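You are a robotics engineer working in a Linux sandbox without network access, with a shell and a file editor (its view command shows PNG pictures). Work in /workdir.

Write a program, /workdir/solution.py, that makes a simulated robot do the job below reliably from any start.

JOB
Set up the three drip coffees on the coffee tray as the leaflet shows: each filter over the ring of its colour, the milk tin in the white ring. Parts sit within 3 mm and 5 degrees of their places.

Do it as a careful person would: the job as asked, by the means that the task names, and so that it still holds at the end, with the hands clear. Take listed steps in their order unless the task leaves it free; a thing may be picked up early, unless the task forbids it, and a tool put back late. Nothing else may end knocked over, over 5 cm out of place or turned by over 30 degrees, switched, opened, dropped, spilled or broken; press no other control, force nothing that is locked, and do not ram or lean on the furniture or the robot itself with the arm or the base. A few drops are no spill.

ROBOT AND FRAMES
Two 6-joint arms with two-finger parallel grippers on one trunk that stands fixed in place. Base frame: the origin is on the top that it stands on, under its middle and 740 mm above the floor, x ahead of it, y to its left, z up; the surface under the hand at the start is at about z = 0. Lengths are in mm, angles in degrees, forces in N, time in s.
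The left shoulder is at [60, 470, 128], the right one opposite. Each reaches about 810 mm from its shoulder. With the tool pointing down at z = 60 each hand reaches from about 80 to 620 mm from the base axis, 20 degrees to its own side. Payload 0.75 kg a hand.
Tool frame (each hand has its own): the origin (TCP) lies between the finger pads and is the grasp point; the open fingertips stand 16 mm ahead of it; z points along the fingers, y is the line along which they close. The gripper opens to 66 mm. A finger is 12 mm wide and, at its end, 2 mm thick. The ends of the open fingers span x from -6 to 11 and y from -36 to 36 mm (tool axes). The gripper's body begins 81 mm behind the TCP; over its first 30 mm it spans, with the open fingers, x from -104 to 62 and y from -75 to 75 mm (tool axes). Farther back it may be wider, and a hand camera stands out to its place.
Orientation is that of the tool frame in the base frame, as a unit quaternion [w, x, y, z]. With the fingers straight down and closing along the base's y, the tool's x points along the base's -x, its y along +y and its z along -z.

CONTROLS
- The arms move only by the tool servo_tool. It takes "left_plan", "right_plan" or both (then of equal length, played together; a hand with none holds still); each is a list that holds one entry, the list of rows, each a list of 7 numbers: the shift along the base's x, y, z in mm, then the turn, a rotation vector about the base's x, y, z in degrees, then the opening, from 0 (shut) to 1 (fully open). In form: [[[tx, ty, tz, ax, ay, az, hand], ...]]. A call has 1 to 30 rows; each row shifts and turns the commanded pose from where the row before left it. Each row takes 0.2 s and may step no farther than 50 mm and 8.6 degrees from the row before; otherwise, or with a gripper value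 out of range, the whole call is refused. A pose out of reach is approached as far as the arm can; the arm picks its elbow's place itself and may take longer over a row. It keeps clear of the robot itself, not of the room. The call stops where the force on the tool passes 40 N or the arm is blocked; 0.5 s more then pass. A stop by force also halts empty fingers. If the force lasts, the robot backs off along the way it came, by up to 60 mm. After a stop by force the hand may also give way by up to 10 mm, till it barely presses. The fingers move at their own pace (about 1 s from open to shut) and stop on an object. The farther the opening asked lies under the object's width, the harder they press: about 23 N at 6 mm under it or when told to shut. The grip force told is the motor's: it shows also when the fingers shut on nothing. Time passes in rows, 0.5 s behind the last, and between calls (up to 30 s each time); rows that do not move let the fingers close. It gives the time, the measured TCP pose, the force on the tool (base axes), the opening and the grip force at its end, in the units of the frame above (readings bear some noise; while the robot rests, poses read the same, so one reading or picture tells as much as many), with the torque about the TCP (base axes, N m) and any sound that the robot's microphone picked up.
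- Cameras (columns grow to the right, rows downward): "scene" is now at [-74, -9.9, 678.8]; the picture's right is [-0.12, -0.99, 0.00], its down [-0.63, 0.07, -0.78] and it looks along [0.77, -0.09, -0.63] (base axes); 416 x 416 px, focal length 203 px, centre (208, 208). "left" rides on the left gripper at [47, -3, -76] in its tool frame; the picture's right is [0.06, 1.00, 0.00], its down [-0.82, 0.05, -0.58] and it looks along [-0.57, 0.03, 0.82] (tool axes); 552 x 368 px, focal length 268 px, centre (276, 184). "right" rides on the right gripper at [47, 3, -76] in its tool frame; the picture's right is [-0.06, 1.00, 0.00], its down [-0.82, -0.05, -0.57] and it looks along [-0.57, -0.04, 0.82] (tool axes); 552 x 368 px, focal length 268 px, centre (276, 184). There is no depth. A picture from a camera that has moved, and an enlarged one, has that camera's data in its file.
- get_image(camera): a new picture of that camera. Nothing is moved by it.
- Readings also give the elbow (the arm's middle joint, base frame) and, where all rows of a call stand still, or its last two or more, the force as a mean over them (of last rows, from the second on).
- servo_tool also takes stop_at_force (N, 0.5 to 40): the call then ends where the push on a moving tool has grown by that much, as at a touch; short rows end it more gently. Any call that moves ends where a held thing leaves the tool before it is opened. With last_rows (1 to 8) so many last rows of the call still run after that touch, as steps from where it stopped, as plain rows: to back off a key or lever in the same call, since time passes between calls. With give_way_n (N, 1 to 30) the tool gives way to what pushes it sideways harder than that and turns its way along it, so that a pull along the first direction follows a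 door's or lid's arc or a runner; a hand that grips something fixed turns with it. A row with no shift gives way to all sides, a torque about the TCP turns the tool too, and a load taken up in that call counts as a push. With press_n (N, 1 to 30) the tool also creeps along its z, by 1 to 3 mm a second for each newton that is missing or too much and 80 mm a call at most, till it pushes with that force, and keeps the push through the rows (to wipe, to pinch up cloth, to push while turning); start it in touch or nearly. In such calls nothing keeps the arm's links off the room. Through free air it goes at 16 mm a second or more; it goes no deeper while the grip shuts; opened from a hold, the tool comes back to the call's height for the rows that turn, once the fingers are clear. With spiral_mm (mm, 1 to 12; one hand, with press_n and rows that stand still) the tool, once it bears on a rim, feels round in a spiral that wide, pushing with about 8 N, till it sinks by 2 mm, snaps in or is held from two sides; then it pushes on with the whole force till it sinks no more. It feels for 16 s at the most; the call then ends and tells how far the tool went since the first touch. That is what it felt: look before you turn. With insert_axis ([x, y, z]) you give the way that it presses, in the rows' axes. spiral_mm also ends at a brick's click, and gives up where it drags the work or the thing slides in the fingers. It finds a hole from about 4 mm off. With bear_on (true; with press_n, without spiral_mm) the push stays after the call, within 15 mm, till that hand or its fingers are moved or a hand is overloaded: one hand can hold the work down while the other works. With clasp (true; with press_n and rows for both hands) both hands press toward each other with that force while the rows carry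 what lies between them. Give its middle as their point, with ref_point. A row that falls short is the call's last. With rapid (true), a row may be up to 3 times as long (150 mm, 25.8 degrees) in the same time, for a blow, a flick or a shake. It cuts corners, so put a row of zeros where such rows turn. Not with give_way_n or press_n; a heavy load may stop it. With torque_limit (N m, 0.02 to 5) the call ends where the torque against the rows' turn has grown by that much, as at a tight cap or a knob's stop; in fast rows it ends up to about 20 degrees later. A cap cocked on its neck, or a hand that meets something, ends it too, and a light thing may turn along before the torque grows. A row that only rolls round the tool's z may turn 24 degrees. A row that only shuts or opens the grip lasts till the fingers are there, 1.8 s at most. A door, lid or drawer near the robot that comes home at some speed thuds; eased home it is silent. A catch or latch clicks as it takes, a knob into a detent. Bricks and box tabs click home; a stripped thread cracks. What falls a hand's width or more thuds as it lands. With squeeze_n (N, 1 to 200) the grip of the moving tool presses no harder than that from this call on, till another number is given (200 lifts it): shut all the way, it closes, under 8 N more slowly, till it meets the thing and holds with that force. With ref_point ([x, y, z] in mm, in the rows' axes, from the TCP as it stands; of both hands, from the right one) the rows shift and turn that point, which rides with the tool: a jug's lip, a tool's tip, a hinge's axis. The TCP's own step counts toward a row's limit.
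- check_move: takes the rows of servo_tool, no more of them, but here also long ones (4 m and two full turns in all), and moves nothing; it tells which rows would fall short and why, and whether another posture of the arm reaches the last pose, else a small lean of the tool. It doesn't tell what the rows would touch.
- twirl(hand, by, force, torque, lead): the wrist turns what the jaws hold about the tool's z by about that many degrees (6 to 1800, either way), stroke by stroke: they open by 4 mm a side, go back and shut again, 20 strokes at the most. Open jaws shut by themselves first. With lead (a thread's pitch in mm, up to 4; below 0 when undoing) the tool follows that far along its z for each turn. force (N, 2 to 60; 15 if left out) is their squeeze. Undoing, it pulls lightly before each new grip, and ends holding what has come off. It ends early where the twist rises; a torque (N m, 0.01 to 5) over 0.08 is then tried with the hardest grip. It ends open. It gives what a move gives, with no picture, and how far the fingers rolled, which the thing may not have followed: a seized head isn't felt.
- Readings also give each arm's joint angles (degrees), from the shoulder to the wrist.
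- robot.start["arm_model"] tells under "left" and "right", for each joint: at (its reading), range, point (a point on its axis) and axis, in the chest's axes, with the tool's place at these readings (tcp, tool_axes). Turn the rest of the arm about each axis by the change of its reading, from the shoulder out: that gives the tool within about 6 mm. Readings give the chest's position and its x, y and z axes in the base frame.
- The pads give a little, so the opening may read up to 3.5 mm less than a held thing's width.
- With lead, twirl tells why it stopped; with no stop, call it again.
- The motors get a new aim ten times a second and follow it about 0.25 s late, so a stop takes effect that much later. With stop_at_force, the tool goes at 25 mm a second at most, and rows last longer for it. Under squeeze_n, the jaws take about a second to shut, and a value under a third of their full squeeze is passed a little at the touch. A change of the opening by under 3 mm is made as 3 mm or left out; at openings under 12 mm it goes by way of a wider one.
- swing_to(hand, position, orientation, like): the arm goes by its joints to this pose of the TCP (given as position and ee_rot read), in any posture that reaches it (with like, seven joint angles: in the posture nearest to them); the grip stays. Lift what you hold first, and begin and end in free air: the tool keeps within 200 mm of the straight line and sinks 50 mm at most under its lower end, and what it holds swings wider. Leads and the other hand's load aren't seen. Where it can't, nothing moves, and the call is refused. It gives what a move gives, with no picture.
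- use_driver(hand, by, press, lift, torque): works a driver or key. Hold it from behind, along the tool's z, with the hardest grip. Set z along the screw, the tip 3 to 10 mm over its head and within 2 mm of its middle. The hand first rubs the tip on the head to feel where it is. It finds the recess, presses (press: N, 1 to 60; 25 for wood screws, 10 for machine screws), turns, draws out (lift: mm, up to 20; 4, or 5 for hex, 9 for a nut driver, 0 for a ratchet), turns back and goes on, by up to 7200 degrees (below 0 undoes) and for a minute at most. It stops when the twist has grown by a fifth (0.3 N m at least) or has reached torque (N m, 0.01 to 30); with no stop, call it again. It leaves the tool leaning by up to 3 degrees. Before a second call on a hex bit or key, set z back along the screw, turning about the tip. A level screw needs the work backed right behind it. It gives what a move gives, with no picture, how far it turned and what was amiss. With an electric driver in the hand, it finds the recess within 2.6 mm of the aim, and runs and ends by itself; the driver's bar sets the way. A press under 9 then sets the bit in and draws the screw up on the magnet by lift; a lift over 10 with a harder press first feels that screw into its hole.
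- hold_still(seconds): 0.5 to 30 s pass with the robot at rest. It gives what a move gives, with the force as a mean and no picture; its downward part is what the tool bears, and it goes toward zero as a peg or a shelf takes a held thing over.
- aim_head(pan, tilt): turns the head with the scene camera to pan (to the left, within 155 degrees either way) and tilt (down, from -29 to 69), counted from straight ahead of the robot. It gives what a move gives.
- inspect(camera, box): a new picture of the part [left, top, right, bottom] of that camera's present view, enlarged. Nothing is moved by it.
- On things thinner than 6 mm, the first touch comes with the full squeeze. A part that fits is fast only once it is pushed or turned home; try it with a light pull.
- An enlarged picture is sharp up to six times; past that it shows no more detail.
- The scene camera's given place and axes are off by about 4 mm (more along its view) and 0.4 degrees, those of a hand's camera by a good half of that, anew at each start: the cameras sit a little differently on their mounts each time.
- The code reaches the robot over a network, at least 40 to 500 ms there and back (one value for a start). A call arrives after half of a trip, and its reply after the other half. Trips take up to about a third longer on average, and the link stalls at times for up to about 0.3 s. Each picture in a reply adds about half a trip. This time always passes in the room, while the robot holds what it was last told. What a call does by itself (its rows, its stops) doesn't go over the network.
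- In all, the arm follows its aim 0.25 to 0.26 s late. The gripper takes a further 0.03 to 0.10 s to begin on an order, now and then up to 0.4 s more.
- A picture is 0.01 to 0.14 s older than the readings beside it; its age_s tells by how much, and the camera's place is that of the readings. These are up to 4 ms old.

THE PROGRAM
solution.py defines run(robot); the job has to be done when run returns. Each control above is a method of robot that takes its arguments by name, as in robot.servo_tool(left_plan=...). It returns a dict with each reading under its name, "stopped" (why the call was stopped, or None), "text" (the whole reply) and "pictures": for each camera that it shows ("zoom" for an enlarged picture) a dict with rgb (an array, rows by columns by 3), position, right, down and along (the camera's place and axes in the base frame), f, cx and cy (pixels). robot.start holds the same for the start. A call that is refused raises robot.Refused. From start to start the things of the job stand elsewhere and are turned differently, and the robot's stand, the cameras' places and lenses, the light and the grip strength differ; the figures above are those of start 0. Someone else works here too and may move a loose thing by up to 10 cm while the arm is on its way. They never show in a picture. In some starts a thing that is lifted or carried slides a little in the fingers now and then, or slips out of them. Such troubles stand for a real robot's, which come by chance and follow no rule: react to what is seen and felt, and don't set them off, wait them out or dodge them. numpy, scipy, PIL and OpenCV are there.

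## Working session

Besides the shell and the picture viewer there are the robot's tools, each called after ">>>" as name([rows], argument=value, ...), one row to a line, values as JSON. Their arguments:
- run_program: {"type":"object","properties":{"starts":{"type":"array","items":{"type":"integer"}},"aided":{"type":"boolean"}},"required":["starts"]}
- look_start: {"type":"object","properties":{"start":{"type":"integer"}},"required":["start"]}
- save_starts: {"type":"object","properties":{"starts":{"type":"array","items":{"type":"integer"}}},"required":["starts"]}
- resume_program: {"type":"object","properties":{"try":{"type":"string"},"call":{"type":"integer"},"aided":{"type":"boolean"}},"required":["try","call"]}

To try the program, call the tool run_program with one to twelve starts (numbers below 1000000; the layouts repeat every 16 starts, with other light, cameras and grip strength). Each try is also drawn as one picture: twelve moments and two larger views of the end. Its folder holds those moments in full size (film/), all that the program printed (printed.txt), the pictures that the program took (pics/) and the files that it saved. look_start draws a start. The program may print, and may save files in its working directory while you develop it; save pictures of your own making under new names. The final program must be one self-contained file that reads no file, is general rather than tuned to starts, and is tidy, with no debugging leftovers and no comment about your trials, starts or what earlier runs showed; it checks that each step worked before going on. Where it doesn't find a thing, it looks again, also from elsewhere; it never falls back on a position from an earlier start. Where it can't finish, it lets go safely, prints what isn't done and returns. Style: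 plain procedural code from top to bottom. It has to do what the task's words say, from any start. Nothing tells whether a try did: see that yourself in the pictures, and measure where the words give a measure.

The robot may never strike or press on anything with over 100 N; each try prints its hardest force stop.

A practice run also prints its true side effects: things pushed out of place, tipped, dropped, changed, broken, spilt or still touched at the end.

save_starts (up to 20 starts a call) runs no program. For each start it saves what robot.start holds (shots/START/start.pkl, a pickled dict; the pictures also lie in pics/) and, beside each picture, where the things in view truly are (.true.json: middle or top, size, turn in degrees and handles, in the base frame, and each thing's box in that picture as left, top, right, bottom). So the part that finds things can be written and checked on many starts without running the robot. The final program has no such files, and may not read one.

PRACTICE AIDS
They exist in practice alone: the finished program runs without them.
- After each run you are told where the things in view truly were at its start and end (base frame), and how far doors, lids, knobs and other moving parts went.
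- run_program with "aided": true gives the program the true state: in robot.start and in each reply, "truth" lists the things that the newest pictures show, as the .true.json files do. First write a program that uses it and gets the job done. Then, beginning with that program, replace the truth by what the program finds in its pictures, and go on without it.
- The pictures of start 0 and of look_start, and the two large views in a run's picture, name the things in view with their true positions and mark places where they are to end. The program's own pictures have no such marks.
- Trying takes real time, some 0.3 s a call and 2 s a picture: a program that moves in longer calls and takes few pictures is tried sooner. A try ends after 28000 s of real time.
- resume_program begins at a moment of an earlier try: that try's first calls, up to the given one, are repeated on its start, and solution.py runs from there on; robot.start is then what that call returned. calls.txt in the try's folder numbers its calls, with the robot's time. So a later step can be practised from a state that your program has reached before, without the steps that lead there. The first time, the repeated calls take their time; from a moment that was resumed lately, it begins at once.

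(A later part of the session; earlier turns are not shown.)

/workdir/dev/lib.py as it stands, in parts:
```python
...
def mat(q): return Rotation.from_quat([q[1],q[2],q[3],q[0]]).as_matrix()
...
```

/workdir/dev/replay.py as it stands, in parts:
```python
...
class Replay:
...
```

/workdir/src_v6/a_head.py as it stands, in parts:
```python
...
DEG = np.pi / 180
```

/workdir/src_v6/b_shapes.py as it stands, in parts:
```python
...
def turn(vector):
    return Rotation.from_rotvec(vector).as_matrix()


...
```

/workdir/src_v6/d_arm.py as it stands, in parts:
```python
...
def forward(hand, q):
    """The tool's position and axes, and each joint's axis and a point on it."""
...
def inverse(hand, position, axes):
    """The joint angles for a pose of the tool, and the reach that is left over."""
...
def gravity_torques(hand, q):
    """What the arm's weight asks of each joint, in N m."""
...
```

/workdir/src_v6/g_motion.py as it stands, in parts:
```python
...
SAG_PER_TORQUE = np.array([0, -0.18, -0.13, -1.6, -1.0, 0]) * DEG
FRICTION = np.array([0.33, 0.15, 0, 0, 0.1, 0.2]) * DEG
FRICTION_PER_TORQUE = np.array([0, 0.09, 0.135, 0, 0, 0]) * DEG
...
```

```bash
cd /workdir; cat src/d_arm.py; cat dev/replay.py; cat dev/lib.py | head -40
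```

```text
# ---------------------------------------------------------------- the arm's geometry

HANDS = ("left", "right")
SHOULDER = {"left": np.array([60.0, 470, 128.1]), "right": np.array([60.0, -470, 128.1])}
POST_TOP = np.array([0.0, 0, 190])
UPPER_ARM, FOREARM, WRIST = 305.85, 300.0, 199.8
ELBOW_OFFSET = 11.23 * DEG
LOWEST = np.array([-170, -95, 13, -120, 14, -170]) * DEG
HIGHEST = np.array([170, 69, 165, 120, 120, 170]) * DEG
FULL_OPENING = 66.0
HOME = {"left": np.array([300.0, 430, 300]), "right": np.array([300.0, -470, 300])}


def pointing(azimuth, lean):
    """The tool's axes with the fingers leaning from straight down toward the azimuth."""
    return about_z(azimuth) @ about_y(np.pi - lean)


def forward(hand, q):
    """The tool's position and axes, and each joint's axis and a point on it."""
    heading = about_z(q[0])
    elbow = SHOULDER[hand] + heading @ about_y(q[1] + ELBOW_OFFSET)[:, 2] * UPPER_ARM
    forearm = heading @ about_y(q[1] + q[2])
    wrist = elbow + forearm[:, 2] * FOREARM
    rolled = forearm @ about_z(q[3])
    axes = rolled @ about_y(q[4]) @ about_z(q[5])
    joint_axes = np.array([UP, heading[:, 1], heading[:, 1], forearm[:, 2], rolled[:, 1], axes[:, 2]])
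    joint_points = np.array([SHOULDER[hand], SHOULDER[hand], elbow, wrist, wrist, wrist])
    return wrist + axes[:, 2] * WRIST, axes, joint_axes, joint_points


def inverse(hand, position, axes):
    """The joint angles for a pose of the tool, and the reach that is left over."""
    wrist = position - WRIST * axes[:, 2] - SHOULDER[hand]
    heading, out = np.arctan2(wrist[1], wrist[0]), np.hypot(wrist[0], wrist[1])
    span = np.hypot(out, wrist[2])
    cosine = (span ** 2 - UPPER_ARM ** 2 - FOREARM ** 2) / (2 * UPPER_ARM * FOREARM)
    bend = np.arccos(np.clip(cosine, -1, 1))
    pitch = np.arctan2(out, wrist[2]) - np.arctan2(FOREARM * np.sin(bend),
                                                   UPPER_ARM + FOREARM * np.cos(bend))
    m = (about_z(heading) @ about_y(pitch + bend)).T @ axes
    q = [heading, pitch - ELBOW_OFFSET, bend + ELBOW_OFFSET, np.arctan2(m[1, 2], m[0, 2]),
         np.arccos(np.clip(m[2, 2], -1, 1)), np.arctan2(m[2, 1], -m[2, 0])]
    return np.array(q), UPPER_ARM + FOREARM - span


def reach_left(hand, pose):
    """How much farther the arm could stretch at this pose; below zero if it can't take it."""
    q, left_over = inverse(hand, *pose)
    return left_over if (q > LOWEST).all() and (q < HIGHEST).all() else min(left_over, -1)


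def leaned(hand, pose, spare):
    """The pose, leaning outward as much more as it takes to leave that reach to spare."""
    position, axes = pose
    for _ in range(12):
        q, left_over = inverse(hand, position, axes)
        if left_over > spare:
            break
        axes = turn(about_z(q[0])[:, 1] * (left_over - spare - 0.5) / WRIST) @ axes
    return position, axes


def gravity_torques(hand, q):
    """What the arm's weight asks of each joint, in N m."""
    _, axes, joint_axes, points = forward(hand, q)
    masses = [((points[1] + points[2]) / 2, 0.8), ((points[2] + points[3]) / 2, 0.75),
              (points[3] + 70 * axes[:, 2], 0.8)]
    return np.array([sum(mass * np.cross(UP, middle - points[joint]) @ joint_axes[joint]
                         for middle, mass in masses[first:]) * 9.81e-3
                     for joint, first in enumerate((0, 0, 1, 2, 2, 2))])


def slab(*levels):
    """The corners of a convex block from levels (z, x from, x to, y from, y to)."""
    return np.array([[x, y, z] for z, x0, x1, y0, y1 in levels
                     for x in (x0, x1) for y in (y0, y1)], float)


def planes_of(corners):
    return np.unique(np.round(ConvexHull(corners).equations, 5), axis=0)


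def skin_of(corners, spacing):
    """Points on the side faces and the two ends of a slab."""
    levels = corners.reshape(-1, 2, 2, 3)
    points = []
    for upper, lower in zip(levels, levels[1:]):
        count = int(np.abs(upper - lower).max() / spacing) + 2
        for share in np.linspace(0, 1, count):
            low, high = (upper + share * (lower - upper))[[0, 1], [0, 1]]
            xs, ys = (np.linspace(low[k], high[k], int((high - low)[k] / spacing) + 2) for k in (0, 1))
            points += [[x, y, low[2]] for x in xs for y in ys
                       if share in (0, 1) or x in xs[[0, -1]] or y in ys[[0, -1]]]
    return np.array(points)


# The gripper in its tool frame. The finger is given with its pad at y = 0.
FINGER = slab((16.5, -3, 7.5, 0, 2.5), (-15, -14, 19, 0, 14), (-46, -26, 30, 0, 22),
              (-70, -20, 24, 0, 22))
GRIPPER = [slab((-68, -22, 22, -77, 77), (-95, -22, 22, -77, 77)),
           slab((-92, -46, 22, -22, 22), (-215, -46, 32, -32, 32)),
           slab((-85, -128, -45, -28, 28), (-132, -128, -45, -28, 28)),
           slab((-71, 20, 50, -12, 12), (-83, 20, 60, -12, 12), (-93, 20, 60, -12, 12))]
FINGER_PLANES = planes_of(FINGER)
GRIPPER_PLANES = [planes_of(corners) for corners in GRIPPER]
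FINGER_SKIN = np.vstack([skin_of(FINGER[:8], 6), skin_of(FINGER[4:], 16)])
GRIPPER_SKIN = np.vstack([skin_of(corners, 20) for corners in GRIPPER])
PAD = np.array([[x, 0, 16.5 - depth] for depth in np.arange(0, 20, 0.5)
                for x in np.linspace(-3 - depth / 3, 7.5 + depth / 3, int(21 + depth * 4 / 3))])
# The edges of the open fingers that the hand's camera sees against the background.
FINGER_LINES = np.array([
    [[7.1, -33, 16.7], [-2.7, -33, 16.3]], [[-3.4, -33, 7.6], [-11.6, -33, -40.5]],
    [[8.4, -40.3, 10.2], [19.5, -37, -21.9]], [[7.1, 33, 16.7], [-2.8, 33, 16.4]],
    [[-3.4, 33, 7.6], [-11.6, 33, -40.5]], [[8.3, 40.6, 10.5], [17.4, 38.7, -16.6]]])


def placed_planes(planes, position, axes, margin=0):
    normals = planes[:, :3] @ axes.T
    return np.c_[normals, planes[:, 3] - normals @ position - margin]


def gripper_blocks(pose, opening, margin, with_body):
    """The gripper as convex blocks in the base frame, to tell what it hides."""
    finger = FINGER_PLANES - np.outer(FINGER_PLANES[:, 1] * opening / 2, [0, 0, 0, 1])
    blocks = [finger, finger * [1, -1, 1, 1]] + (GRIPPER_PLANES if with_body else [])
    return [placed_planes(planes, *pose, margin) for planes in blocks]


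# from replay import *; G=load(run); R=Replay(run); G['run'](R)   (uses the run's own solution.py)
import pickle,glob,os,cv2,numpy as np
class Done(BaseException): pass
def pictures_by_call(run,L):
    files=sorted(glob.glob(f'/workdir/runs/{run}/pics/*.png'),key=lambda f:int(os.path.basename(f).split('_')[0]))
    out={}; k=0
    files=[f for f in files if not os.path.basename(f).startswith('000_')]
    for n,(name,kw,r) in enumerate(L):
        if n==0: continue
        for cam in r.get('pictures',{}):
            out[n,cam]=files[k]; k+=1
    assert k==len(files),(k,len(files))
    return out
class Replay:
    class Refused(Exception): pass
    def __init__(s,run,stop=None):
        s.L,s.S,s.H=pickle.load(open(f'/workdir/runs/{run}/log.pkl','rb')); s.n=0; s.stop=stop
        s.files=pictures_by_call(run,s.L); s.start=s.L[0][2]
    def reply(s,n):
        r=s.L[n][2]
        return dict(r,pictures={c:dict(p,rgb=cv2.imread(s.files[n,c])[:,:,::-1].copy()) for c,p in r.get('pictures',{}).items()})
    def __getattr__(s,name):
        def g(**kw):
            s.n+=1
            if s.stop and s.n>s.stop or s.n>=len(s.L): raise Done()
            assert s.L[s.n][0]==name,(s.n,name,s.L[s.n][0])
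            return s.reply(s.n)
        return g
def load(run):
    G={'__name__':'sol'}; exec(compile(open(f'/workdir/runs/{run}/solution.py').read(),'sol','exec'),G); return G
import glob,pickle,sys,json
sys.path.insert(0,'/workdir/dev')
for _f in sorted(glob.glob('/workdir/src/[a-y]_*.py')): exec(compile(open(_f).read(),_f,'exec'))
np.set_printoptions(precision=2,suppress=True,linewidth=200)
def truth_parts(things):
    out=[]
    for t in things:
        n=t['name']; c=np.array(t['centre'])
        if 'tray' in n:
            for col,dx,dy in (('white',1,1),('teal',1,-1),('gold',-1,1),('red',-1,-1)):
                out.append(new_part('ring',col,[c[0]+52*dx,c[1]+52*dy,22]))
            continue
        kind=[k for k in ('glass','tin','plate','chamber','disc','lid') if k in n.split()]
        if not kind: continue
        kind=kind[0]; col=n.split()[0] if kind in('plate','chamber','lid') else None
        p=new_part(kind,col,c-[0,0,HEIGHT[kind]/2],about_z(t['yaw']*DEG)); p['tilt']=t['tilt']; p['handles']=True
        out.append(p)
    return out
def draw(view,parts,scale=2,only=None,col=(255,0,255)):
    im=cv2.resize(view['rgb'][:,:,::-1],None,fx=scale,fy=scale,interpolation=cv2.INTER_CUBIC)
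    for part in (only or parts):
        P,T=visible_outline(view,part,parts)
        for u in project(view,P):
            x,y=np.rint((u+.5)*scale-.5).astype(int); im[y:y+1+(scale>1),x:x+1+(scale>1)]=col
    return im
def mat(q): return Rotation.from_quat([q[1],q[2],q[3],q[0]]).as_matrix()
def shade(view,im,D=300):
    h,w=view['rgb'].shape[:2]; uu,vv=np.meshgrid(np.arange(w),np.arange(h))
    d=np.c_[(uu.ravel()-view['centre'][0])/view['f'],(vv.ravel()-view['centre'][1])/view['f'],np.ones(h*w)]@view['R'].T
    m=hidden_by_blocks(view['p']+D*d,view['p'],view['blocks']).reshape(h,w).astype(np.uint8)
    m=cv2.resize(m,im.shape[1::-1],interpolation=cv2.INTER_NEAREST)
    cv2.drawContours(im,cv2.findContours(m,cv2.RETR_LIST,cv2.CHAIN_APPROX_NONE)[0],-1,(0,255,0),1); return im
```

```bash
cd /workdir; sed -n 1,330p src/f_plan.py
```

```text
# ---------------------------------------------------------------- planning

# For each kind: how low the fingertips go on it, the top and the width of what they
# pinch, and how far the fingers open to take it and to let it go.
GRIPS = {"glass": (65, 80, 57.5, 66, 66), "tin": (35, 52, 50, 66, 62),
         "plate": (10, 17, 56, 66, 66), "chamber": (47, 62, 57, 66, 66),
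         "disc": (23.5, 32, 12.8, 34, 18), "lid": (18, 29, 15, 36, 28)}
# The same for a fallen part, which is taken from the side, round its body or its rim.
SIDE_GRIPS = {"glass": (45, 70, 56, 66, 66), "tin": (20, 45, 50, 66, 66),
              "chamber": (19, 42, 57, 66, 66), "disc": (-10.5, 40, 48, 62, 62),
              "lid": (-5, 40, 59.5, 66, 66)}
# For each kind: what it sits in, its height over that part's underside, how deep it dips
# in, and how far from that part's middle it may be aimed.
SEATS = {"tin": ("ring", 0, 12, 0), "glass": ("ring", 0, 12, 0), "plate": ("glass", 73.5, 6.5, 1.5),
         "chamber": ("plate", 8.5, 8.5, 0.9), "disc": ("chamber", 22, 40, 0.5),
         "lid": ("chamber", 56, 6, 0.7)}
STEPS = [("tin", "glass"), ("plate",), ("chamber",), ("disc",), ("lid",)]
LEANS = np.r_[0, 8, 14, 19, 24:52:4, 52:74:3] * DEG
SIDE_LEANS = np.array([74, 80, 88, 96, 104, 120, 136, 152, 168]) * DEG
SWERVES = np.r_[-96:-24:12, -24:24:8, 24:97:12] * DEG
BACK_OFF, LIFT, HOVER = 50.0, 16.0, 10.0
SPARE_REACH, AMPLE_ROOM = 7.0, 16.0
EXTRA_MOVE, AWKWARD = 3.0, 12.0


def distance_map(profile):
    """The distance from a part over (height + 100, radius), at two cells a millimetre."""
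    free = np.ones((560, 280), np.uint8)
    cv2.fillPoly(free, [np.int32(np.rint(np.array(profile) * 2 + [0, 200]))], 0)
    return cv2.distanceTransform(free, cv2.DIST_L2, cv2.DIST_MASK_PRECISE) / 2


DISTANCES = {kind: distance_map(shape["solid"]) for kind, shape in SHAPES.items()}


def clearance(points, margins, parts, blocks=()):
    """For each row of points, the least distance to the parts and blocks, less the margins."""
    shape, points = points.shape[:2], points.reshape(-1, 3)
    margins = np.tile(margins, shape[0])
    gaps = margins + AMPLE_ROOM
    for planes in blocks:
        gaps = np.minimum(gaps, (planes[:, :3] @ points.T + planes[:, 3:]).max(0))
    beyond = np.sum(points ** 2, 1) - (gaps.clip(0) + 52) ** 2
    for part in parts:
        middle = middle_of(part)
        near = np.flatnonzero(beyond + middle @ middle < points @ (2 * middle))
        for kind, origin, axes in pieces_of(part) if len(near) else []:
            local = (points[near] - origin) @ axes
            row = np.clip(2 * local[:, 2] + 200.5, 0, 559).astype(int)
            column = np.minimum(2 * np.hypot(local[:, 0], local[:, 1]) + 0.5, 279).astype(int)
            gaps[near] = np.minimum(gaps[near], DISTANCES[kind][row, column])
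    return (gaps - margins).reshape(shape).min(1)


def ground_of(world):
    """The table, the robot's own feet, the mat and the tray, as blocks."""
    mat = slab(*[(z, MAT_FROM[0], MAT_TO[0], MAT_FROM[1], MAT_TO[1]) for z in (0, -50)])
    tray = slab(*[(z, -TRAY_HALF, TRAY_HALF, -TRAY_HALF, TRAY_HALF) for z in (0, -50)])
    feet = [(SHOULDER[hand] - 40 * UP, 90) for hand in HANDS] + [(POST_TOP, 60)]
    stands = [planes_of(box_corners(top - [half, half, 200], top + [half, half, 0]))
              for top, half in feet]
    return [np.array([[0, 0, 1.0, 0]])] + stands + [
        placed_planes(planes_of(corners), world[name]["p"], world[name]["R"])
        for name, corners in (("mat", mat), ("tray", tray))]


def robot_points(hand, poses, opening, load=None):
    """Points on the arm and its load at each pose, and the room that each point needs."""
    load = np.zeros((0, 3)) if load is None else load
    finger = FINGER_SKIN + [0, opening / 2, 0]
    finger_margin = 1 + np.clip(-10 - FINGER_SKIN[:, 2], 0, 50) / 10
    tool = np.vstack([finger, finger * [1, -1, 1], GRIPPER_SKIN, load])
    margins = np.r_[finger_margin, finger_margin, np.full(len(GRIPPER_SKIN), 7.0), np.zeros(len(load)),
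                    np.full(10, 18.0), np.linspace(52, 36, 10)]
    shares = np.linspace(0, 1, 10)[:, None]
    points = []
    for position, axes in poses:
        q, _ = inverse(hand, position, axes)
        beam = about_z(q[0]) @ about_y(q[1])[:, 2] * UPPER_ARM
        shoulder, elbow, wrist = forward(hand, q)[3][1:4]
        points.append(np.vstack([tool @ axes.T + position, shoulder + (0.3 + 0.7 * shares) * beam,
                                 elbow + shares * (wrist - elbow)]))
    return np.array(points), margins


def heading_of(hand, position):
    return np.arctan2(position[1] - SHOULDER[hand][1], position[0] - SHOULDER[hand][0])


def nearer_hand(place):
    return min(HANDS, key=lambda hand: np.linalg.norm(place - SHOULDER[hand]))


def yaw_of(axes):
    return np.arctan2(axes[1, 0], axes[0, 0])


def aligning(start, end):
    """The least turn that takes one direction to another."""
    hinge = np.cross(start, end)
    return turn(unit(hinge) * np.arctan2(np.linalg.norm(hinge), start @ end))


def shifted(pose, shift):
    return pose[0] + shift, pose[1]


def backed_off(pose, distance):
    return shifted(pose, -distance * pose[1][:, 2])


def grip_of(part, lean):
    return (SIDE_GRIPS if lean > LEANS[-1] else GRIPS)[part["kind"]]


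def gripping(part, lean, azimuth):
    """The tool's pose that pinches the part in the middle of the pads.

    The lean and the azimuth count as if the part stood upright.
    """
    low, top = grip_of(part, lean)[:2]
    pad = PAD @ pointing(0, lean).T
    height = low - pad[:, 2].min()
    ahead = pad[pad[:, 2] + height < top, 0].mean()
    frame = aligning(UP, part["R"][:, 2]) @ about_z(azimuth)
    return part["p"] + frame @ [-ahead, 0, height], frame @ pointing(0, lean)


def hold_of(pose, part):
    """The part's place and axes in the tool's frame."""
    return (part["p"] - pose[0]) @ pose[1], pose[1].T @ part["R"]


def pose_cost(hand, pose, rise, opening, touching, others, world):
    """How awkward it is to work at this pose, from above and from behind; None if it can't be."""
    poses = [backed_off(pose, share * BACK_OFF) for share in (0, 0.2, 0.5, 1)]
    poses.append(shifted(pose, rise * UP))
    reach = min(reach_left(hand, poses[k]) for k in (4, 0, 3))
    if reach < 0:
        return None
    points, margins = robot_points(hand, poses, opening)
    snug = clearance(points[:3], margins, touching, world["ground"]).min()
    if snug < 0 and clearance(points[:3], margins / 2, touching, world["ground"]).min() < 0:
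        return None
    room = clearance(points, margins, others, [world["leaflet"]]).min()
    if room < 2:
        return None
    return (max(0, 14 - room) ** 2 / 15 + 6 * max(0, -snug)
            + max(0, 45 - reach) ** 2 / 220 + 2 * max(0, SPARE_REACH - reach))


def tipping(goal, lean):
    """How far a part that is held very much from the side is tipped as it meets the mat."""
    if goal.get("seat") or is_fallen(goal):
        return 0
    return max(0, lean - (60 if HEIGHT[goal["kind"]] > 40 else 52) * DEG)


def setting_down(goal, lean, azimuth):
    """The part as it is let go at the goal. Leaning fingers reach less deep into a chamber."""
    if goal["kind"] == "disc" and goal.get("seat"):
        return dict(goal, p=goal["p"] + UP * np.interp(lean / DEG, [14, 24, 44, 56], [0, 2.5, 9, 13]))
    tipped = tipping(goal, lean)
    return dict(goal, p=goal["p"] + UP * FOOT * np.sin(tipped),
                R=turn(about_z(azimuth)[:, 1] * tipped) @ goal["R"])


def depth_of(part):
    """How deep a part dips into what it sits in."""
    return SEATS[part["kind"]][2] if part.get("seat") else 0


def likeness(move, hand, lean, taking):
    """One for the same grip as in that move, falling to zero for a quite different one."""
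    apart = np.hypot(lean - move["lean"], (taking - move["take"]) / 2)
    return (hand == move["hand"]) * np.exp(-(apart / (12 * DEG)) ** 2)


def upright_grips(part, goal, hand):
    """Ways to hold a standing part, as (effort, lean, azimuth to take it, azimuth to put it)."""
    farthest = max(np.linalg.norm((body["p"] - SHOULDER[hand])[:2]) for body in (part, goal))
    first, second = heading_of(hand, part["p"]), heading_of(hand, goal["p"])
    for lean, swerve in itertools.product(LEANS, SWERVES):
        if farthest > 600 + 215 * np.sin(lean + tilt_of(part)):
            continue
        fall = setting_down(goal, lean, 0)["p"][2] - goal["p"][2]
        turned = first + swerve + yaw_of(goal["R"]) - yaw_of(part["R"]) - second
        for last in [within_half_turn(turned)] if part["kind"] == "chamber" else SWERVES[3:-3]:
            effort = (8 + 10 * lean ** 2) * lean ** 2 + 2.5 * swerve ** 2 + 6 * last ** 2 + fall
            yield effort, lean, first + swerve, second + last


def side_grips(part, goal, hand):
    """The same for a fallen part, to stand it on the mat or to lay it down elsewhere."""
    most_tipping = (30 if HEIGHT[part["kind"]] > 40 else 53) * DEG
    first, second = top_heading(part), heading_of(hand, goal["p"])
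    for lean, roll in itertools.product(SIDE_LEANS, SWERVES / 2):
        if goal.get("seat") or tipping(goal, lean) > most_tipping:
            continue
        effort = 10 * tipping(goal, lean) + 4 * (lean - tilt_of(part)) ** 2 + 6 * roll ** 2
        if is_fallen(goal):
            yield effort, lean, first + roll, top_heading(goal) + roll
        else:
            for last in np.arange(-48, 49, 24) * DEG:
                yield effort + 6 * last ** 2, lean, first + roll, second + last


def grips_for(part, goal, hands):
    """All ways to hold the part, from the easiest on. Those like one that failed count as hard."""
    grips = []
    for hand in hands:
        ways = (side_grips if is_fallen(part) else upright_grips)(part, goal, hand)
        for effort, lean, first, last in ways:
            effort += 8 * sum(likeness(move, hand, lean, first) for move in part.get("failed", []))
            grips.append((effort, hand, lean, first, last))
    return sorted(grips)


def moves_for(world, part, goal, others, hands=HANDS):
    """The ways for one hand to take the part to the goal, from the easiest on."""
    seat, under = goal.get("seat"), [other for other in others if other is part.get("seat")]
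    near_goal = [other for other in others if other is not seat]
    near_part = [other for other in others if other is not part.get("seat")]
    take_costs, put_costs, ready = {}, {}, []
    for effort, hand, lean, first, last in grips_for(part, goal, hands):
        while ready and ready[0]["cost"] <= effort:
            yield ready.pop(0)
        wide, narrow = grip_of(part, lean)[3:]
        landed = setting_down(goal, lean, last)
        rise = HOVER + max(0, goal["p"][2] + depth_of(goal) - landed["p"][2])
        if (hand, lean, last) not in put_costs:
            put_costs[hand, lean, last] = pose_cost(
                hand, gripping(landed, lean, last), rise, narrow,
                [landed] + [seat] * (seat is not None), near_goal, world)
        if put_costs[hand, lean, last] is None:
            continue
        if (hand, lean, first) not in take_costs:
            take_costs[hand, lean, first] = pose_cost(
                hand, gripping(part, lean, first), LIFT + depth_of(part), wide,
                [part] + under, near_part, world)
        if take_costs[hand, lean, first] is not None:
            cost = effort + put_costs[hand, lean, last] + take_costs[hand, lean, first]
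            ready.append({"cost": cost, "hand": hand, "lean": lean, "take": first, "put": last,
                          "part": part, "goal": landed, "rise": rise})
            ready.sort(key=lambda move: move["cost"])
    yield from ready


def lean_and_roll(hand, pose):
    """The tool's heading from the shoulder, its lean as a turn seen from there, and its roll."""
    heading = heading_of(hand, pose[0])
    axes = about_z(-heading) @ pose[1]
    lean = aligning(-UP, axes[:, 2])
    return np.r_[heading, turn_of(lean), yaw_of(lean.T @ axes @ pointing(0, 0).T)]


def poses_between(hand, start, end, shares):
    """Poses on the straight way; the tool turns the way that the wrist can follow."""
    first, last = lean_and_roll(hand, start), lean_and_roll(hand, end)
    return [(start[0] + share * (end[0] - start[0]),
             about_z(angles[0]) @ turn(angles[1:4]) @ pointing(angles[4], 0))
            for share, angles in zip(shares, first + np.outer(shares, last - first))]


def distance_between(start, end):
    """The way from pose to pose, with a degree of turn counted as four millimetres."""
    return max(np.linalg.norm(end[0] - start[0]),
               4 * np.linalg.norm(turn_of(end[1] @ start[1].T)) / DEG)


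def raised(hand, pose, height, drawn_in):
    """The pose lifted to a height, and drawn in as far as it must be to stay in reach."""
    inward = -about_z(heading_of(hand, pose[0]))[:, 0]
    pose = shifted(pose, max(0, height - pose[0][2]) * UP + drawn_in * inward)
    for _ in range(12):
        missing = SPARE_REACH - inverse(hand, *pose)[1]
        if missing <= 0:
            break
        pose = shifted(pose, (missing + 2) * inward)
    return pose


def route(world, hand, start, end, opening, obstacles, load=None):
    """The corners of a low way from pose to pose that keeps clear of things, or None."""
    blocks = world["ground"] + [world["leaflet"]]
    ends = clearance(*robot_points(hand, [start, end], opening, load), obstacles, blocks)
    for wanted, drawn_in, height in itertools.product((14, 7), (0, 60), range(30, 330, 20)):
        if height < min(start[0][2], end[0][2]) - 20:
            continue
        corners = [start, *(raised(hand, pose, height, drawn_in) for pose in (start, end)), end]
        poses = [pose for a, b in zip(corners, corners[1:]) for pose in poses_between(
            hand, a, b, np.linspace(0, 1, int(distance_between(a, b) / 14) + 2)[1:])]
        if min(reach_left(hand, pose) for pose in poses) < min(4, reach_left(hand, start)):
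            continue
        places = np.array([pose[0] for pose in poses])
        needed = np.minimum(ends[0] - 1 + 0.25 * np.linalg.norm(places - start[0], axis=1),
                            ends[1] - 1 + 0.25 * np.linalg.norm(places - end[0], axis=1))
        room = clearance(*robot_points(hand, poses, opening, load), obstacles, blocks)
        if (room >= np.minimum(needed, wanted)).all():
            return corners[1:]
    return None


def load_of(part, hold):
    return skin_of_part(part) @ hold[1].T + hold[0]


def can_carry(world, move, others):
    """Whether there is a way from the lifted part to the place over its goal."""
    part, lean = move["part"], move["lean"]
    taking = gripping(part, lean, move["take"])
    start = shifted(taking, (LIFT + depth_of(part)) * UP)
    end = shifted(gripping(move["goal"], lean, move["put"]), move["rise"] * UP)
    load = load_of(part, hold_of(taking, part))
    return route(world, move["hand"], start, end, grip_of(part, lean)[2], others, load) is not None


def best_move(world, part, goal, others, hands=HANDS):
    for move in itertools.islice(moves_for(world, part, goal, others, hands), 0, 24, 3):
        if can_carry(world, move, others):
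            return move
    return None


def placed_part(world, kind, ring):
    """The part of this kind that is set up over the ring, or the ring itself."""
    if kind == "ring":
        return world["rings"][ring]
    return next((part for part in world["parts"]
                 if part["kind"] == kind and part.get("ring") == ring), None)
```

```bash
cd /workdir; sed -n 330,560p src/f_plan.py
```

```text
                 if part["kind"] == kind and part.get("ring") == ring), None)


def rings_for(kind):
    return ("white",) if kind == "tin" else COLOURS


def goal_of(world, kind, ring):
    """Where a part of this kind belongs over the ring, by what stands there so far."""
    below, height, _, play = SEATS[kind]
    seat = placed_part(world, below, ring) or goal_of(world, below, ring)
    inward = (world["rings"][ring]["p"] - seat["p"]) * [1, 1, 0]
    place = seat["p"] + height * UP + unit(inward) * min(play, np.linalg.norm(inward))
    goal = new_part(kind, None, place, world["tray"]["R"] @ about_z(np.pi / 2))
    return dict(goal, seat=seat, ring=ring, handles=True)


def open_goals(world, kinds):
    return [goal_of(world, kind, ring) for kind in kinds for ring in rings_for(kind)
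            if placed_part(world, kind, ring) is None]


def foreseen(world, part, goal):
    """What will stand around when the part's turn comes, at the most."""
    step = next(k for k, kinds in enumerate(STEPS) if part["kind"] in kinds)
    earlier = sum(STEPS[:step], ())
    staying = [other for other in standing(world, part)
               if other["kind"] not in earlier or other.get("ring")]
    own = (goal["kind"], goal["seat"]["kind"])
    coming = [other for other in open_goals(world, earlier + STEPS[step])
              if other["ring"] != goal["ring"] or other["kind"] not in own]
    return staying + coming


def later_cost(world, part, goal, hands=HANDS):
    """The cost of taking the part straight to its goal when its turn comes."""
    move = best_move(world, part, goal, foreseen(world, part, goal), hands)
    return np.inf if move is None else move["cost"]


def known_cost(world, part, goal):
    costs = part.setdefault("costs", {})
    if goal["ring"] not in costs:
        costs[goal["ring"]] = later_cost(world, part, goal)
    return costs[goal["ring"]]


def pairings(world, kind):
    """The loose parts of a kind, each with its goal and the cost of taking it straight there."""
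    parts = [part for part in world["parts"] if part["kind"] == kind and not part.get("ring")]
    goals = open_goals(world, [kind])
    costs = {(i, j): known_cost(world, part, goal) for i, part in enumerate(parts)
             for j, goal in enumerate(goals) if part["colour"] in (None, goal["ring"])}
    orders = [list(enumerate(order)) for order in itertools.permutations(range(len(goals)), len(parts))]
    best = min((order for order in orders if all(pair in costs for pair in order)), default=[],
               key=lambda order: sum(min(costs[i, j], 30) + 0.002 * np.linalg.norm(
                   parts[i]["p"] - goals[j]["p"]) for i, j in order))
    return [(parts[i], goals[j], costs[i, j]) for i, j in sorted(best, key=lambda pair: pair[1])]


def room_at(world, part, spot):
    """The free room around the part if it stood at the spot."""
    size = 40 if part["kind"] == "chamber" else RADIUS[part["kind"]]
    return min((np.linalg.norm((spot - middle_of(other))[:2]) - RADIUS[other["kind"]]
                for other in world["parts"] if other is not part), default=1e4) - size


def free_spots(world, part):
    """Level places on the mat with room around them, each with the room that it has."""
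    mat, tray = world["mat"], world["tray"]
    spots = []
    for x, y in itertools.product(np.arange(MAT_FROM[0] + FOOT + 8, MAT_TO[0] - FOOT - 6, 18),
                                  np.arange(MAT_FROM[1] + FOOT + 8, MAT_TO[1] - FOOT - 6, 18)):
        spot = mat["p"] + mat["R"] @ [x, y, 0]
        off_tray = np.maximum(np.abs((spot - tray["p"]) @ tray["R"])[:2] - TRAY_HALF, 0)
        room = min(np.linalg.norm(off_tray) - RADIUS[part["kind"]], room_at(world, part, spot))
        if room > 8:
            spots.append((spot, room))
    return spots


def stretch(hand, place):
    """A rough cost of working that far from the shoulder."""
    return (max(0, np.linalg.norm((place - SHOULDER[hand])[:2]) - 540) / 70) ** 2


def stop_at(part, spot, hand, goal):
    """The part as it should stand at a spot for this hand to take it on to the goal."""
    turned = heading_of(hand, spot) - heading_of(hand, goal["p"])
    return dict(part, p=np.array(spot), R=about_z(turned) @ goal["R"], seat=None, ring=None,
                handles=not is_fallen(part))


def imagined(world, gone, come=()):
    """The world as it would be without some parts, and with some others."""
    kept = [part for part in world["parts"] if not any(part is other for other in gone)]
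    return dict(world, parts=[*come, *kept])


def parking_move(world, part, goal):
    """A move to a spot on the mat from which the part can later be taken to its goal."""
    options = [(min(stretch(first, part["p"]) + stretch(first, spot) for first in HANDS)
                + 2 * stretch(second, spot) + 2 * stretch(second, goal["p"]) + max(0, 35 - room) / 6
                + np.linalg.norm(spot - part["p"]) / 300, second, tuple(spot), room)
               for spot, room in free_spots(world, part) for second in HANDS]
    tried, found = [], []
    for _, second, spot, room in sorted(options):
        if len(tried) == 14 or len(found) == 3:
            break
        if any(hand == second and np.hypot(spot[0] - x, spot[1] - y) < 40 for hand, x, y, _ in tried):
            continue
        tried.append((second, *spot))
        stop = stop_at(part, spot, second, goal)
        move = best_move(world, part, stop, standing(world, part))
        then = imagined(world, [part], [stop])
        if move and (onward := later_cost(then, stop, goal, [second])) < np.inf:
            found.append(dict(move, cost=move["cost"] + max(0, 25 - room) / 6 + EXTRA_MOVE + onward))
    return min(found, key=lambda move: move["cost"], default=None)


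def shared_stops(world, part, goal):
    """The part as it would stand at spots that both hands reach."""
    spots = sorted(free_spots(world, part), key=lambda pair: max(0, 35 - pair[1]) / 6 + sum(
        stretch(hand, pair[0]) for hand in HANDS))
    spots = [spot for spot, _ in spots[:9:4]]
    if room_at(world, part, world["tray"]["p"]) > 20:
        spots.insert(0, world["tray"]["p"])
    return [stop_at(part, spot, nearer_hand(goal["p"]), goal) for spot in spots]


def laid_at(part, spot, heading):
    """A fallen part as it would lie at a spot, with its top toward the heading."""
    axes = about_z(heading - top_heading(part)) @ part["R"]
    return dict(part, p=spot + lying_offset(part["kind"], axes), R=axes)


def lying_stops(world, part, _):
    """A fallen part as it would lie at roomy spots in easy reach, turned in several ways."""
    hand = nearer_hand(part["p"])
    spots = sorted(free_spots(world, part), key=lambda pair: max(0, 45 - pair[1]) / 6 + abs(
        np.linalg.norm((pair[0] - SHOULDER[hand])[:2]) - 450) / 50)
    return [laid_at(part, spot, heading_of(hand, spot) + degrees * DEG)
            for spot, _ in spots[:9:4] for degrees in (110, -110, 0)]


def passing_move(world, part, goal):
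    """A move to a stop from which the part can be parked."""
    for stop in (lying_stops if is_fallen(part) else shared_stops)(world, part, goal):
        move = best_move(world, part, stop, standing(world, part))
        if move and (onward := parking_move(imagined(world, [part], [stop]), stop, goal)):
            return dict(move, cost=move["cost"] + EXTRA_MOVE + onward["cost"])
    return None


def fetching_move(world, part, goal, cost):
    """A first move that makes the part's way to its goal cheaper than the given cost, or None."""
    best = None
    for plan in (parking_move, passing_move):
        move = plan(world, part, goal) if cost > AWKWARD else None
        if move and move["cost"] < cost:
            best, cost = move, move["cost"]
    return best


def can_take(world, part):
    return any(moves_for(world, part, dict(part, seat=None), standing(world, part)))


def neighbours_of(world, part):
    """The loose parts around a part, from the nearest on."""
    others = [other for other in world["parts"] if other is not part and not other.get("ring")]
    return sorted(others, key=lambda other: np.linalg.norm(other["p"] - part["p"]))[:5]


def in_the_way(world, part):
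    """The fewest neighbours that have to go for a hand to get at the part."""
    groups = (group for count in range(4)
              for group in itertools.combinations(neighbours_of(world, part), count))
    return next((group for group in groups if can_take(imagined(world, group), part)), ())


def clearing_move(world, part, neighbours):
    """A move that takes one of these neighbours to a roomy spot, out of the way to the part."""
    for other in [other for other in neighbours if other.get("cleared", 0) < 2]:
        apart = np.linalg.norm(other["p"] - part["p"])
        spots = [(np.linalg.norm(spot - other["p"]) / 40 - min(room, 35) / 4, tuple(spot))
                 for spot, room in free_spots(world, other)
                 if np.linalg.norm(spot - part["p"]) > apart + 50]
        for _, spot in sorted(spots)[:40:5]:
            stop = dict(other, p=np.array(spot), R=about_z(yaw_of(other["R"])), seat=None)
            move = best_move(world, other, stop, standing(world, other))
            if move and can_take(imagined(world, neighbours, [stop]), part):
                other["cleared"] = other.get("cleared", 0) + 1
                return move
    return None


def next_move(world):
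    """The next move: setting a part right, fetching one that lies badly, or the leaflet's next part."""
    for part in world["parts"]:
        if part.pop("again", False):
            goal = goal_of(world, part["kind"], part["ring"])
            if move := best_move(world, part, goal, standing(world, part)):
                return move
    kinds = next((kinds for kinds in STEPS if open_goals(world, kinds)), None)
    if kinds is None:
        return None
    pairs = [pair for step in STEPS for kind in step for pair in pairings(world, kind)]
    for part, goal, _ in pairs:
        astray = is_fallen(part) or part["p"][2] > TRAY_TOP - 5
        if astray and (move := parking_move(world, part, goal)):
            return move
    for part, goal, cost in sorted(pairs, key=lambda pair: pair[2] < np.inf):
        if "weighed" not in part["costs"]:
            move = fetching_move(world, part, goal, cost)
            if move is None and cost == np.inf:
                move = clearing_move(world, part, in_the_way(world, part))
            if move:
                return move
            part["costs"]["weighed"] = True
    due = [(part, goal) for part, goal, _ in pairs if part["kind"] in kinds]
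    for part, goal in due:
        if move := best_move(world, part, goal, standing(world, part)):
            return move
    for part, goal in due:
        blocking = in_the_way(world, part) or neighbours_of(world, part)[:2]
        if move := fetching_move(world, part, goal, np.inf) or clearing_move(world, part, blocking):
            return move
    return None
```

```bash
cd /workdir/dev; cat > t80.py <<'EOF'
# t80 RUN from to hand: readings per call
from lib import *
from replay import *
R=Replay(sys.argv[1]); hand=sys.argv[4]
for n in range(int(sys.argv[2]),int(sys.argv[3])+1):
    name,kw,r=R.L[n]
    if hand+'_position' not in r: print(n,name); continue
    P=np.array(r[hand+'_position']); A=mat(r[hand+'_ee_rot']); q,left=inverse(hand,P,A)
    rows=kw.get(hand+'_plan',[[]])[0]
    s=np.sum(rows,0)[:6] if rows else ''
    print(n,name[:5],len(rows),P,'q',np.round(q/DEG,1),'left %.1f'%left,'F',r[hand+'_ft_force'],'w',r[hand+'_opening'],'sum',s, r.get('stopped') or '')
print(R.L[n][2]['text'])
EOF
python t80.py 026_start137 556 582 left
```

```text
556 servo 28 [648.7  98.2  68. ] q [-29.4  49.   54.9 -19.2  32.6  11.5] left 43.5 F [-4.9, 2.2, 0.1] w 36.0 sum [ 354.03 -344.11 -219.56  -22.04  -43.86  -27.64] 
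557 servo 3 [649.2  98.2  68.1] q [-29.3  49.2  54.5 -19.   33.   11.2] left 42.8 F [-0.2, 0.4, -1.0] w 36.0 sum [ 1.53  3.9   8.01 -0.37 -0.37  0.5 ] 
558 get_image
559 servo 8 [669.1  80.8  45.5] q [-30.   58.3  41.3 -16.1  36.3   8. ] left 20.8 F [-6.7, 3.6, -0.3] w 36.0 sum [ 17.86 -21.14 -29.49   0.24   0.15  -0.26] 
560 servo 1 [672.3  79.8  45.8] q [-30.   59.1  40.1 -15.7  36.1   7.6] left 19.1 F [-2.5, 2.4, 0.6] w 36.0 sum [ 2.29 -0.94 -1.06 -0.16 -0.59  0.14] 
561 servo 1 [672.4  78.9  41.6] q [-30.   59.6  40.  -16.3  35.8   8.4] left 19.0 F [-7.3, 4.1, 0.3] w 36.0 sum [ 0.68 -0.91 -3.22  0.33  0.01 -0.38] 
562 servo 1 [673.6  77.1  39.9] q [-30.   60.4  38.6 -16.2  36.3   7.8] left 17.2 F [-7.2, 3.6, -0.1] w 36.0 sum [ 2.34 -1.7  -0.62 -0.53 -0.04  0.26] 
563 servo 1 [676.1  75.7  41.1] q [-30.   61.3  36.9 -16.1  36.8   7.8] left 15.1 F [-6.9, 3.6, 0.2] w 36.0 sum [ 2.47 -1.35  1.14 -0.04 -0.42 -0.02] 
564 servo 1 [678.1  75.4  42.1] q [-30.   61.8  35.8 -15.6  37.1   7.7] left 13.9 F [-7.2, 3.9, 1.0] w 36.0 sum [ 1.1  -0.54  0.2   0.02 -0.02 -0.  ] 
565 servo 1 [677.9  74.9  41.7] q [-30.   62.3  34.6 -15.3  38.2   7.1] left 12.6 F [-5.0, 3.6, 0.5] w 36.0 sum [-0.13 -0.22 -0.78  0.05  0.3   0.05] 
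566 servo 1 [677.9  74.8  41.7] q [-30.1  62.3  34.6 -15.3  38.2   7.1] left 12.5 F [-4.2, 2.3, 0.8] w 36.0 sum [ 0.53 -0.38  0.19  0.01  0.04  0.02] 
567 servo 1 [677.9  74.7  41.7] q [-30.1  62.3  34.5 -15.3  38.2   7.1] left 12.5 F [-4.2, 3.0, 1.0] w 36.0 sum [-0.18  0.12 -0.25  0.05  0.11  0.03] 
568 servo 1 [678.3  74.6  42.1] q [-30.   62.2  34.8 -15.5  37.8   7.3] left 12.8 F [-2.6, 1.3, 0.0] w 36.0 sum [-0.18  0.17 -0.34  0.07  0.11  0.04] 
569 servo 1 [677.7  74.3  40.8] q [-30.1  62.5  34.4 -15.5  38.3   7.2] left 12.3 F [-5.6, 3.3, 0.9] w 36.0 sum [-0.65  0.4  -0.9   0.09  0.26  0.02] 
570 servo 1 [677.5  74.3  39.1] q [-30.1  62.8  34.1 -15.5  38.6   7.1] left 12.0 F [-6.9, 4.1, -0.1] w 36.0 sum [ 0.51 -0.09 -0.42  0.06 -0.01  0.06] 
571 servo 1 [677.8  73.9  38.4] q [-30.1  63.   33.7 -15.4  38.7   7. ] left 11.6 F [-7.2, 3.3, 0.7] w 36.0 sum [ 0.74 -0.31 -0.6   0.01 -0.11  0.01] 
572 servo 1 [678.   73.8  37.5] q [-30.1  63.2  33.5 -15.4  38.7   7. ] left 11.4 F [-7.7, 3.9, 0.6] w 36.0 sum [ 0.53 -0.33 -0.47 -0.03 -0.06  0.02] 
573 servo 1 [678.   73.8  37.6] q [-30.1  63.2  33.5 -15.4  38.7   7. ] left 11.4 F [-7.2, 3.2, 1.1] w 36.0 sum [ 0.27 -0.34 -0.61 -0.02 -0.02 -0.01] 
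574 servo 1 [678.1  73.6  36.8] q [-30.1  63.3  33.4 -15.4  38.7   7. ] left 11.3 F [-6.8, 3.6, 0.6] w 36.0 sum [-0.2  -0.01 -0.08  0.03  0.05 -0.02] 
575 servo 1 [679.5  72.4  36.3] q [-30.1  64.3  31.6 -15.3  39.5   6.7] left 9.6 F [-6.7, 5.1, 0.6] w 36.0 sum [ 0.19 -0.27 -0.61 -0.    0.   -0.01] 
576 servo 1 [679.5  72.4  36.8] q [-30.1  64.2  31.6 -15.3  39.5   6.7] left 9.5 F [-8.3, 4.1, 0.5] w 36.0 sum [ 0.88 -0.42 -0.14 -0.02 -0.05  0.05] 
577 servo 1 [679.9  72.2  37. ] q [-30.1  64.5  31.1 -15.2  39.8   6.6] left 9.1 F [-6.9, 4.8, 0.1] w 36.0 sum [ 0.09 -0.13  0.52 -0.02 -0.04 -0.01] 
578 servo 1 [680.   71.8  37.8] q [-30.1  64.6  30.7 -15.1  40.    6.5] left 8.7 F [-7.3, 3.7, 0.7] w 36.0 sum [ 0.2  -0.12  0.26 -0.   -0.02  0.01] 
579 servo 1 [681.2  73.4  37.6] q [-30.1  64.4  31.2 -14.1  39.5   5.8] left 9.2 F [-3.4, 2.7, 1.1] w 36.0 sum [ 0.8  -0.11  0.78 -0.07 -0.23  0.1 ] 
580 servo 1 [680.8  72.4  38. ] q [-30.1  64.3  31.3 -14.7  39.3   6.1] left 9.3 F [-4.2, 2.7, 0.5] w 36.0 sum [-1.2   0.04 -1.08  0.38  0.13 -0.39] 
581 servo 2 [680.7  72.2  38. ] q [-30.2  64.3  31.3 -14.6  39.3   6.1] left 9.2 F [-4.1, 2.4, 1.0] w 36.0 sum [0. 0. 0. 0. 0. 0.] 
582 servo 9 [648.9  99.2  73.9] q [-29.4  48.   56.3 -19.2  31.2  11.4] left 46.2 F [5.9, -3.7, -1.4] w 36.0 sum [-28.36  32.01  49.9   -0.93  -1.02   0.76] 
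time: 925.5
left_position: [648.9, 99.2, 73.9]
left_ee_rot: [0.348, 0.225, 0.89, -0.191]
left_ft_force: [5.9, -3.7, -1.4]
left_torque: [0.04, 0.05, 0.0]
left_opening: 36.0
left_gripper_force: 0.0
left_joint angles: [29.4, 48.0, 0.0, 56.2, 19.2, 31.2, -11.5]
left_elbow: [288.9, 340.8, 284.1]
right_position: [301.3, -461.0, 298.7]
right_ee_rot: [0.01, 0.043, 0.999, 0.028]
right_ft_force: [0.2, -1.2, 0.3]
right_torque: [-0.01, 0.01, 0.02]
right_opening: 27.6
right_gripper_force: 0.0
right_joint angles: [-0.4, -21.6, 0.0, 98.3, 3.2, 102.0, 5.2]
right_elbow: [4.9, -470.1, 428.9]
left joints allow a turn about the tool's z of: [160.0, -180.0]
chest position: [0.1, -0.1, 128.0]
chest axes: [[1.0, 0.0, 0.0], [0.0, 1.0, 0.0], [0.0, 0.0, 1.0]]
head pan, tilt: [-5.9, 50.1]
```

```bash
cd /workdir/dev; cat > t81.py <<'EOF'
# t81 RUN snap_n to: replay from the snapshot? simpler: integrate the commands from the last swing
from lib import *
from replay import *
R=Replay(sys.argv[1]); hand=sys.argv[4]; a,b=int(sys.argv[2]),int(sys.argv[3])
cmd=None
for n,(name,kw,r) in enumerate(R.L):
    if n>b: break
    if name=='swing_to' and kw['hand']==hand: cmd=(np.array(kw['position']),mat(kw['orientation']))
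    if name=='servo_tool' and hand+'_plan' in kw and cmd is not None:
        for row in kw[hand+'_plan'][0]: cmd=(cmd[0]+row[:3],turn(np.array(row[3:6])*DEG)@cmd[1])
    if n<a or hand+'_position' not in r: continue
    P=np.array(r[hand+'_position']); A=mat(r[hand+'_ee_rot']); q,left=inverse(hand,P,A); qc=inverse(hand,*cmd)[0]
    _,_,ax,pt=forward(hand,q); F=np.array(r[hand+'_ft_force']); T=np.array(r[hand+'_torque'])
    tau=np.cross(ax,(P-pt)/1000)@F+ax@T
    g=gravity_torques(hand,q)
    print(n,'q',np.round(q/DEG,1)[:3],'cmd-q',np.round((qc-q)/DEG,2),'-sag',np.round((qc-q-SAG_PER_TORQUE*g)/DEG,2),'tau',tau.round(2),'dP',(cmd[0]-P).round(1))
print('g',g,'fric',(FRICTION+FRICTION_PER_TORQUE*abs(g))/DEG,'sag',SAG_PER_TORQUE*g/DEG)
EOF
python t81.py 026_start137 556 582 left; grep -n "lid:red" ../runs/025_start137/notes.txt
```

```text
556 q [-29.4  49.   54.9] cmd-q [-0.28  0.32 -2.49  0.17  0.12 -0.16] -sag [-0.28  1.91 -2.    0.32  0.48 -0.16] tau [-0.5   0.23  1.07 -0.03  0.75 -0.03] dP [ 5.4 -6.8 14.6]
557 q [-29.3  49.2  54.5] cmd-q [ 0.03 -0.8  -1.59 -0.03 -0.31 -0.01] -sag [ 0.03  0.79 -1.1   0.12  0.04 -0.01] tau [0.11 0.76 0.55 0.09 0.22 0.04] dP [ 6.5 -2.9 22.5]
559 q [-30.   58.3  41.3] cmd-q [-0.26  0.32 -2.65 -0.03  0.27 -0.25] -sag [-0.26  1.99 -2.16  0.11  0.63 -0.25] tau [-0.48  0.78  1.51  0.03  1.09  0.05] dP [ 4.4 -6.6 15.6]
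560 q [-30.   59.1  40.1] cmd-q [-0.27  0.13 -1.99 -0.31 -0.18  0.07] -sag [-0.27  1.81 -1.5  -0.17  0.19  0.07] tau [ 0.42 -0.13  0.39  0.13  0.4   0.06] dP [ 3.5 -6.6 14.2]
561 q [-30.   59.6  40. ] cmd-q [-0.3   0.47 -3.01  0.4   0.68 -0.33] -sag [-0.3   2.15 -2.51  0.54  1.05 -0.33] tau [-0.32  0.48  1.41 -0.03  1.11 -0.05] dP [ 4.1 -6.6 15.2]
562 q [-30.   60.4  38.6] cmd-q [-0.24  0.58 -3.25  0.25  0.48 -0.22] -sag [-0.24  2.27 -2.75  0.4   0.85 -0.22] tau [-0.61  0.77  1.51  0.01  1.15  0.01] dP [ 5.2 -6.5 16.3]
563 q [-30.   61.3  36.9] cmd-q [-0.28  0.67 -3.4   0.49  0.5  -0.55] -sag [-0.28  2.36 -2.9   0.63  0.88 -0.55] tau [-0.52  0.5   1.27  0.01  1.05  0.03] dP [ 5.2 -6.4 16.2]
564 q [-30.   61.8  35.8] cmd-q [-0.28  0.75 -3.52  0.27  0.8  -0.74] -sag [-0.28  2.45 -3.02  0.42  1.17 -0.74] tau [-0.44 -0.11  0.92  0.    0.94  0.04] dP [ 4.3 -6.7 15.4]
565 q [-30.   62.3  34.6] cmd-q [-0.26  0.57 -2.99  0.11  0.27 -0.46] -sag [-0.26  2.27 -2.49  0.25  0.64 -0.46] tau [0.18 0.19 0.87 0.15 0.81 0.09] dP [ 4.4 -6.4 15. ]
566 q [-30.1  62.3  34.6] cmd-q [-0.26  0.93 -3.75  0.26  0.69 -0.67] -sag [-0.26  2.63 -3.25  0.4   1.06 -0.67] tau [-0.27 -0.12  0.53  0.03  0.63  0.05] dP [ 4.9 -6.7 15.2]
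567 q [-30.1  62.3  34.5] cmd-q [-0.26  0.92 -3.75  0.31  0.8  -0.75] -sag [-0.26  2.62 -3.25  0.46  1.17 -0.75] tau [ 0.15 -0.22  0.51  0.08  0.64  0.04] dP [ 4.7 -6.4 15. ]
568 q [-30.   62.2  34.8] cmd-q [-0.29  1.04 -4.04  0.66  1.33 -1.14] -sag [-0.29  2.74 -3.54  0.8   1.7  -1.14] tau [-0.26  0.29  0.54  0.01  0.46  0.03] dP [ 4.1 -6.2 14.2]
569 q [-30.1  62.5  34.4] cmd-q [-0.25  0.71 -3.43  0.6   0.97 -1.03] -sag [-0.25  2.41 -2.93  0.74  1.34 -1.03] tau [-0.2  -0.12  0.71  0.06  0.77  0.06] dP [ 4.1 -5.5 14.6]
570 q [-30.1  62.8  34.1] cmd-q [-0.27  0.73 -3.62  0.8   0.89 -1.16] -sag [-0.27  2.43 -3.12  0.95  1.26 -1.16] tau [-0.25  0.68  1.33  0.09  1.06  0.08] dP [ 4.8 -5.6 15.9]
571 q [-30.1  63.   33.7] cmd-q [-0.26  0.84 -3.81  0.86  0.88 -1.15] -sag [-0.26  2.54 -3.31  1.    1.25 -1.15] tau [-0.83  0.14  1.   -0.03  1.01  0.06] dP [ 5.2 -5.5 16. ]
572 q [-30.1  63.2  33.5] cmd-q [-0.26  0.98 -4.14  0.93  1.   -1.24] -sag [-0.26  2.68 -3.64  1.07  1.37 -1.24] tau [-0.65  0.29  1.17 -0.01  1.11  0.04] dP [ 5.6 -5.7 16.4]
573 q [-30.1  63.2  33.5] cmd-q [-0.28  1.22 -4.47  0.94  1.06 -1.26] -sag [-0.28  2.92 -3.97  1.09  1.43 -1.26] tau [-0.9  -0.16  0.81 -0.09  0.94  0.03] dP [ 5.8 -6.  15.7]
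574 q [-30.1  63.3  33.4] cmd-q [-0.27  1.06 -4.33  0.94  1.14 -1.25] -sag [-0.27  2.76 -3.83  1.08  1.51 -1.25] tau [-0.5   0.21  1.01  0.04  0.97  0.08] dP [ 5.5 -5.8 16.5]
575 q [-30.1  64.3  31.6] cmd-q [-0.28  0.33 -2.87  0.86  0.46 -1.03] -sag [-0.28  2.04 -2.37  1.    0.83 -1.03] tau [0.5  0.28 1.1  0.14 1.02 0.01] dP [ 4.3 -4.9 16.3]
576 q [-30.1  64.2  31.6] cmd-q [-0.28  0.89 -3.85  1.02  0.79 -1.25] -sag [-0.28  2.6  -3.35  1.17  1.16 -1.25] tau [-0.73  0.43  1.28 -0.07  1.21 -0.02] dP [ 5.2 -5.3 15.7]
577 q [-30.1  64.5  31.1] cmd-q [-0.29  0.67 -3.45  0.95  0.57 -1.16] -sag [-0.29  2.38 -2.95  1.1   0.95 -1.16] tau [0.21 0.65 1.32 0.13 1.12 0.03] dP [ 4.9 -5.3 16. ]
578 q [-30.1  64.6  30.7] cmd-q [-0.27  0.67 -3.33  0.91  0.45 -1.08] -sag [-0.27  2.38 -2.83  1.05  0.82 -1.08] tau [-0.64  0.17  0.99 -0.04  1.04  0.04] dP [ 5.  -5.  15.5]
579 q [-30.1  64.4  31.2] cmd-q [-0.24  0.97 -4.03  0.1   0.87 -0.56] -sag [-0.24  2.68 -3.53  0.24  1.25 -0.56] tau [ 0.26 -0.38  0.28  0.06  0.49  0.04] dP [ 4.6 -6.7 16.5]
580 q [-30.1  64.3  31.3] cmd-q [-0.26  0.92 -3.91  0.57  1.27 -0.42] -sag [-0.26  2.63 -3.41  0.71  1.64 -0.42] tau [ 0.05  0.04  0.57 -0.01  0.57 -0.04] dP [ 3.8 -5.6 15. ]
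581 q [-30.2  64.3  31.3] cmd-q [-0.24  0.91 -3.89  0.55  1.26 -0.39] -sag [-0.24  2.62 -3.39  0.69  1.64 -0.39] tau [-0.12 -0.31  0.35 -0.03  0.52 -0.02] dP [ 3.9 -5.4 15. ]
582 q [-29.4  48.   56.3] cmd-q [ 0.22 -1.42 -1.52  0.27 -0.09 -0.01] -sag [ 0.22  0.16 -1.04  0.42  0.27 -0.01] tau [ 0.01  0.66 -0.8  -0.03 -0.71 -0.  ] dP [ 7.3 -0.4 29. ]
g [0.   8.77 3.74 0.09 0.36 0.  ] fric [0.33 0.94 0.51 0.   0.1  0.2 ] sag [ 0.   -1.58 -0.49 -0.15 -0.36  0.  ]
5: 22 DOUBT lid:red [663.5  63.8   5.2]
7: 24 DOUBT lid:red [663.5  63.8   5.2]
10: 26 DOUBT lid:red [670.8  63.    5.2]
236:718 MOVE t1086 lid:red [671.  63.   5.] -> red left lean 61 take 0 put 8 cost 28
```

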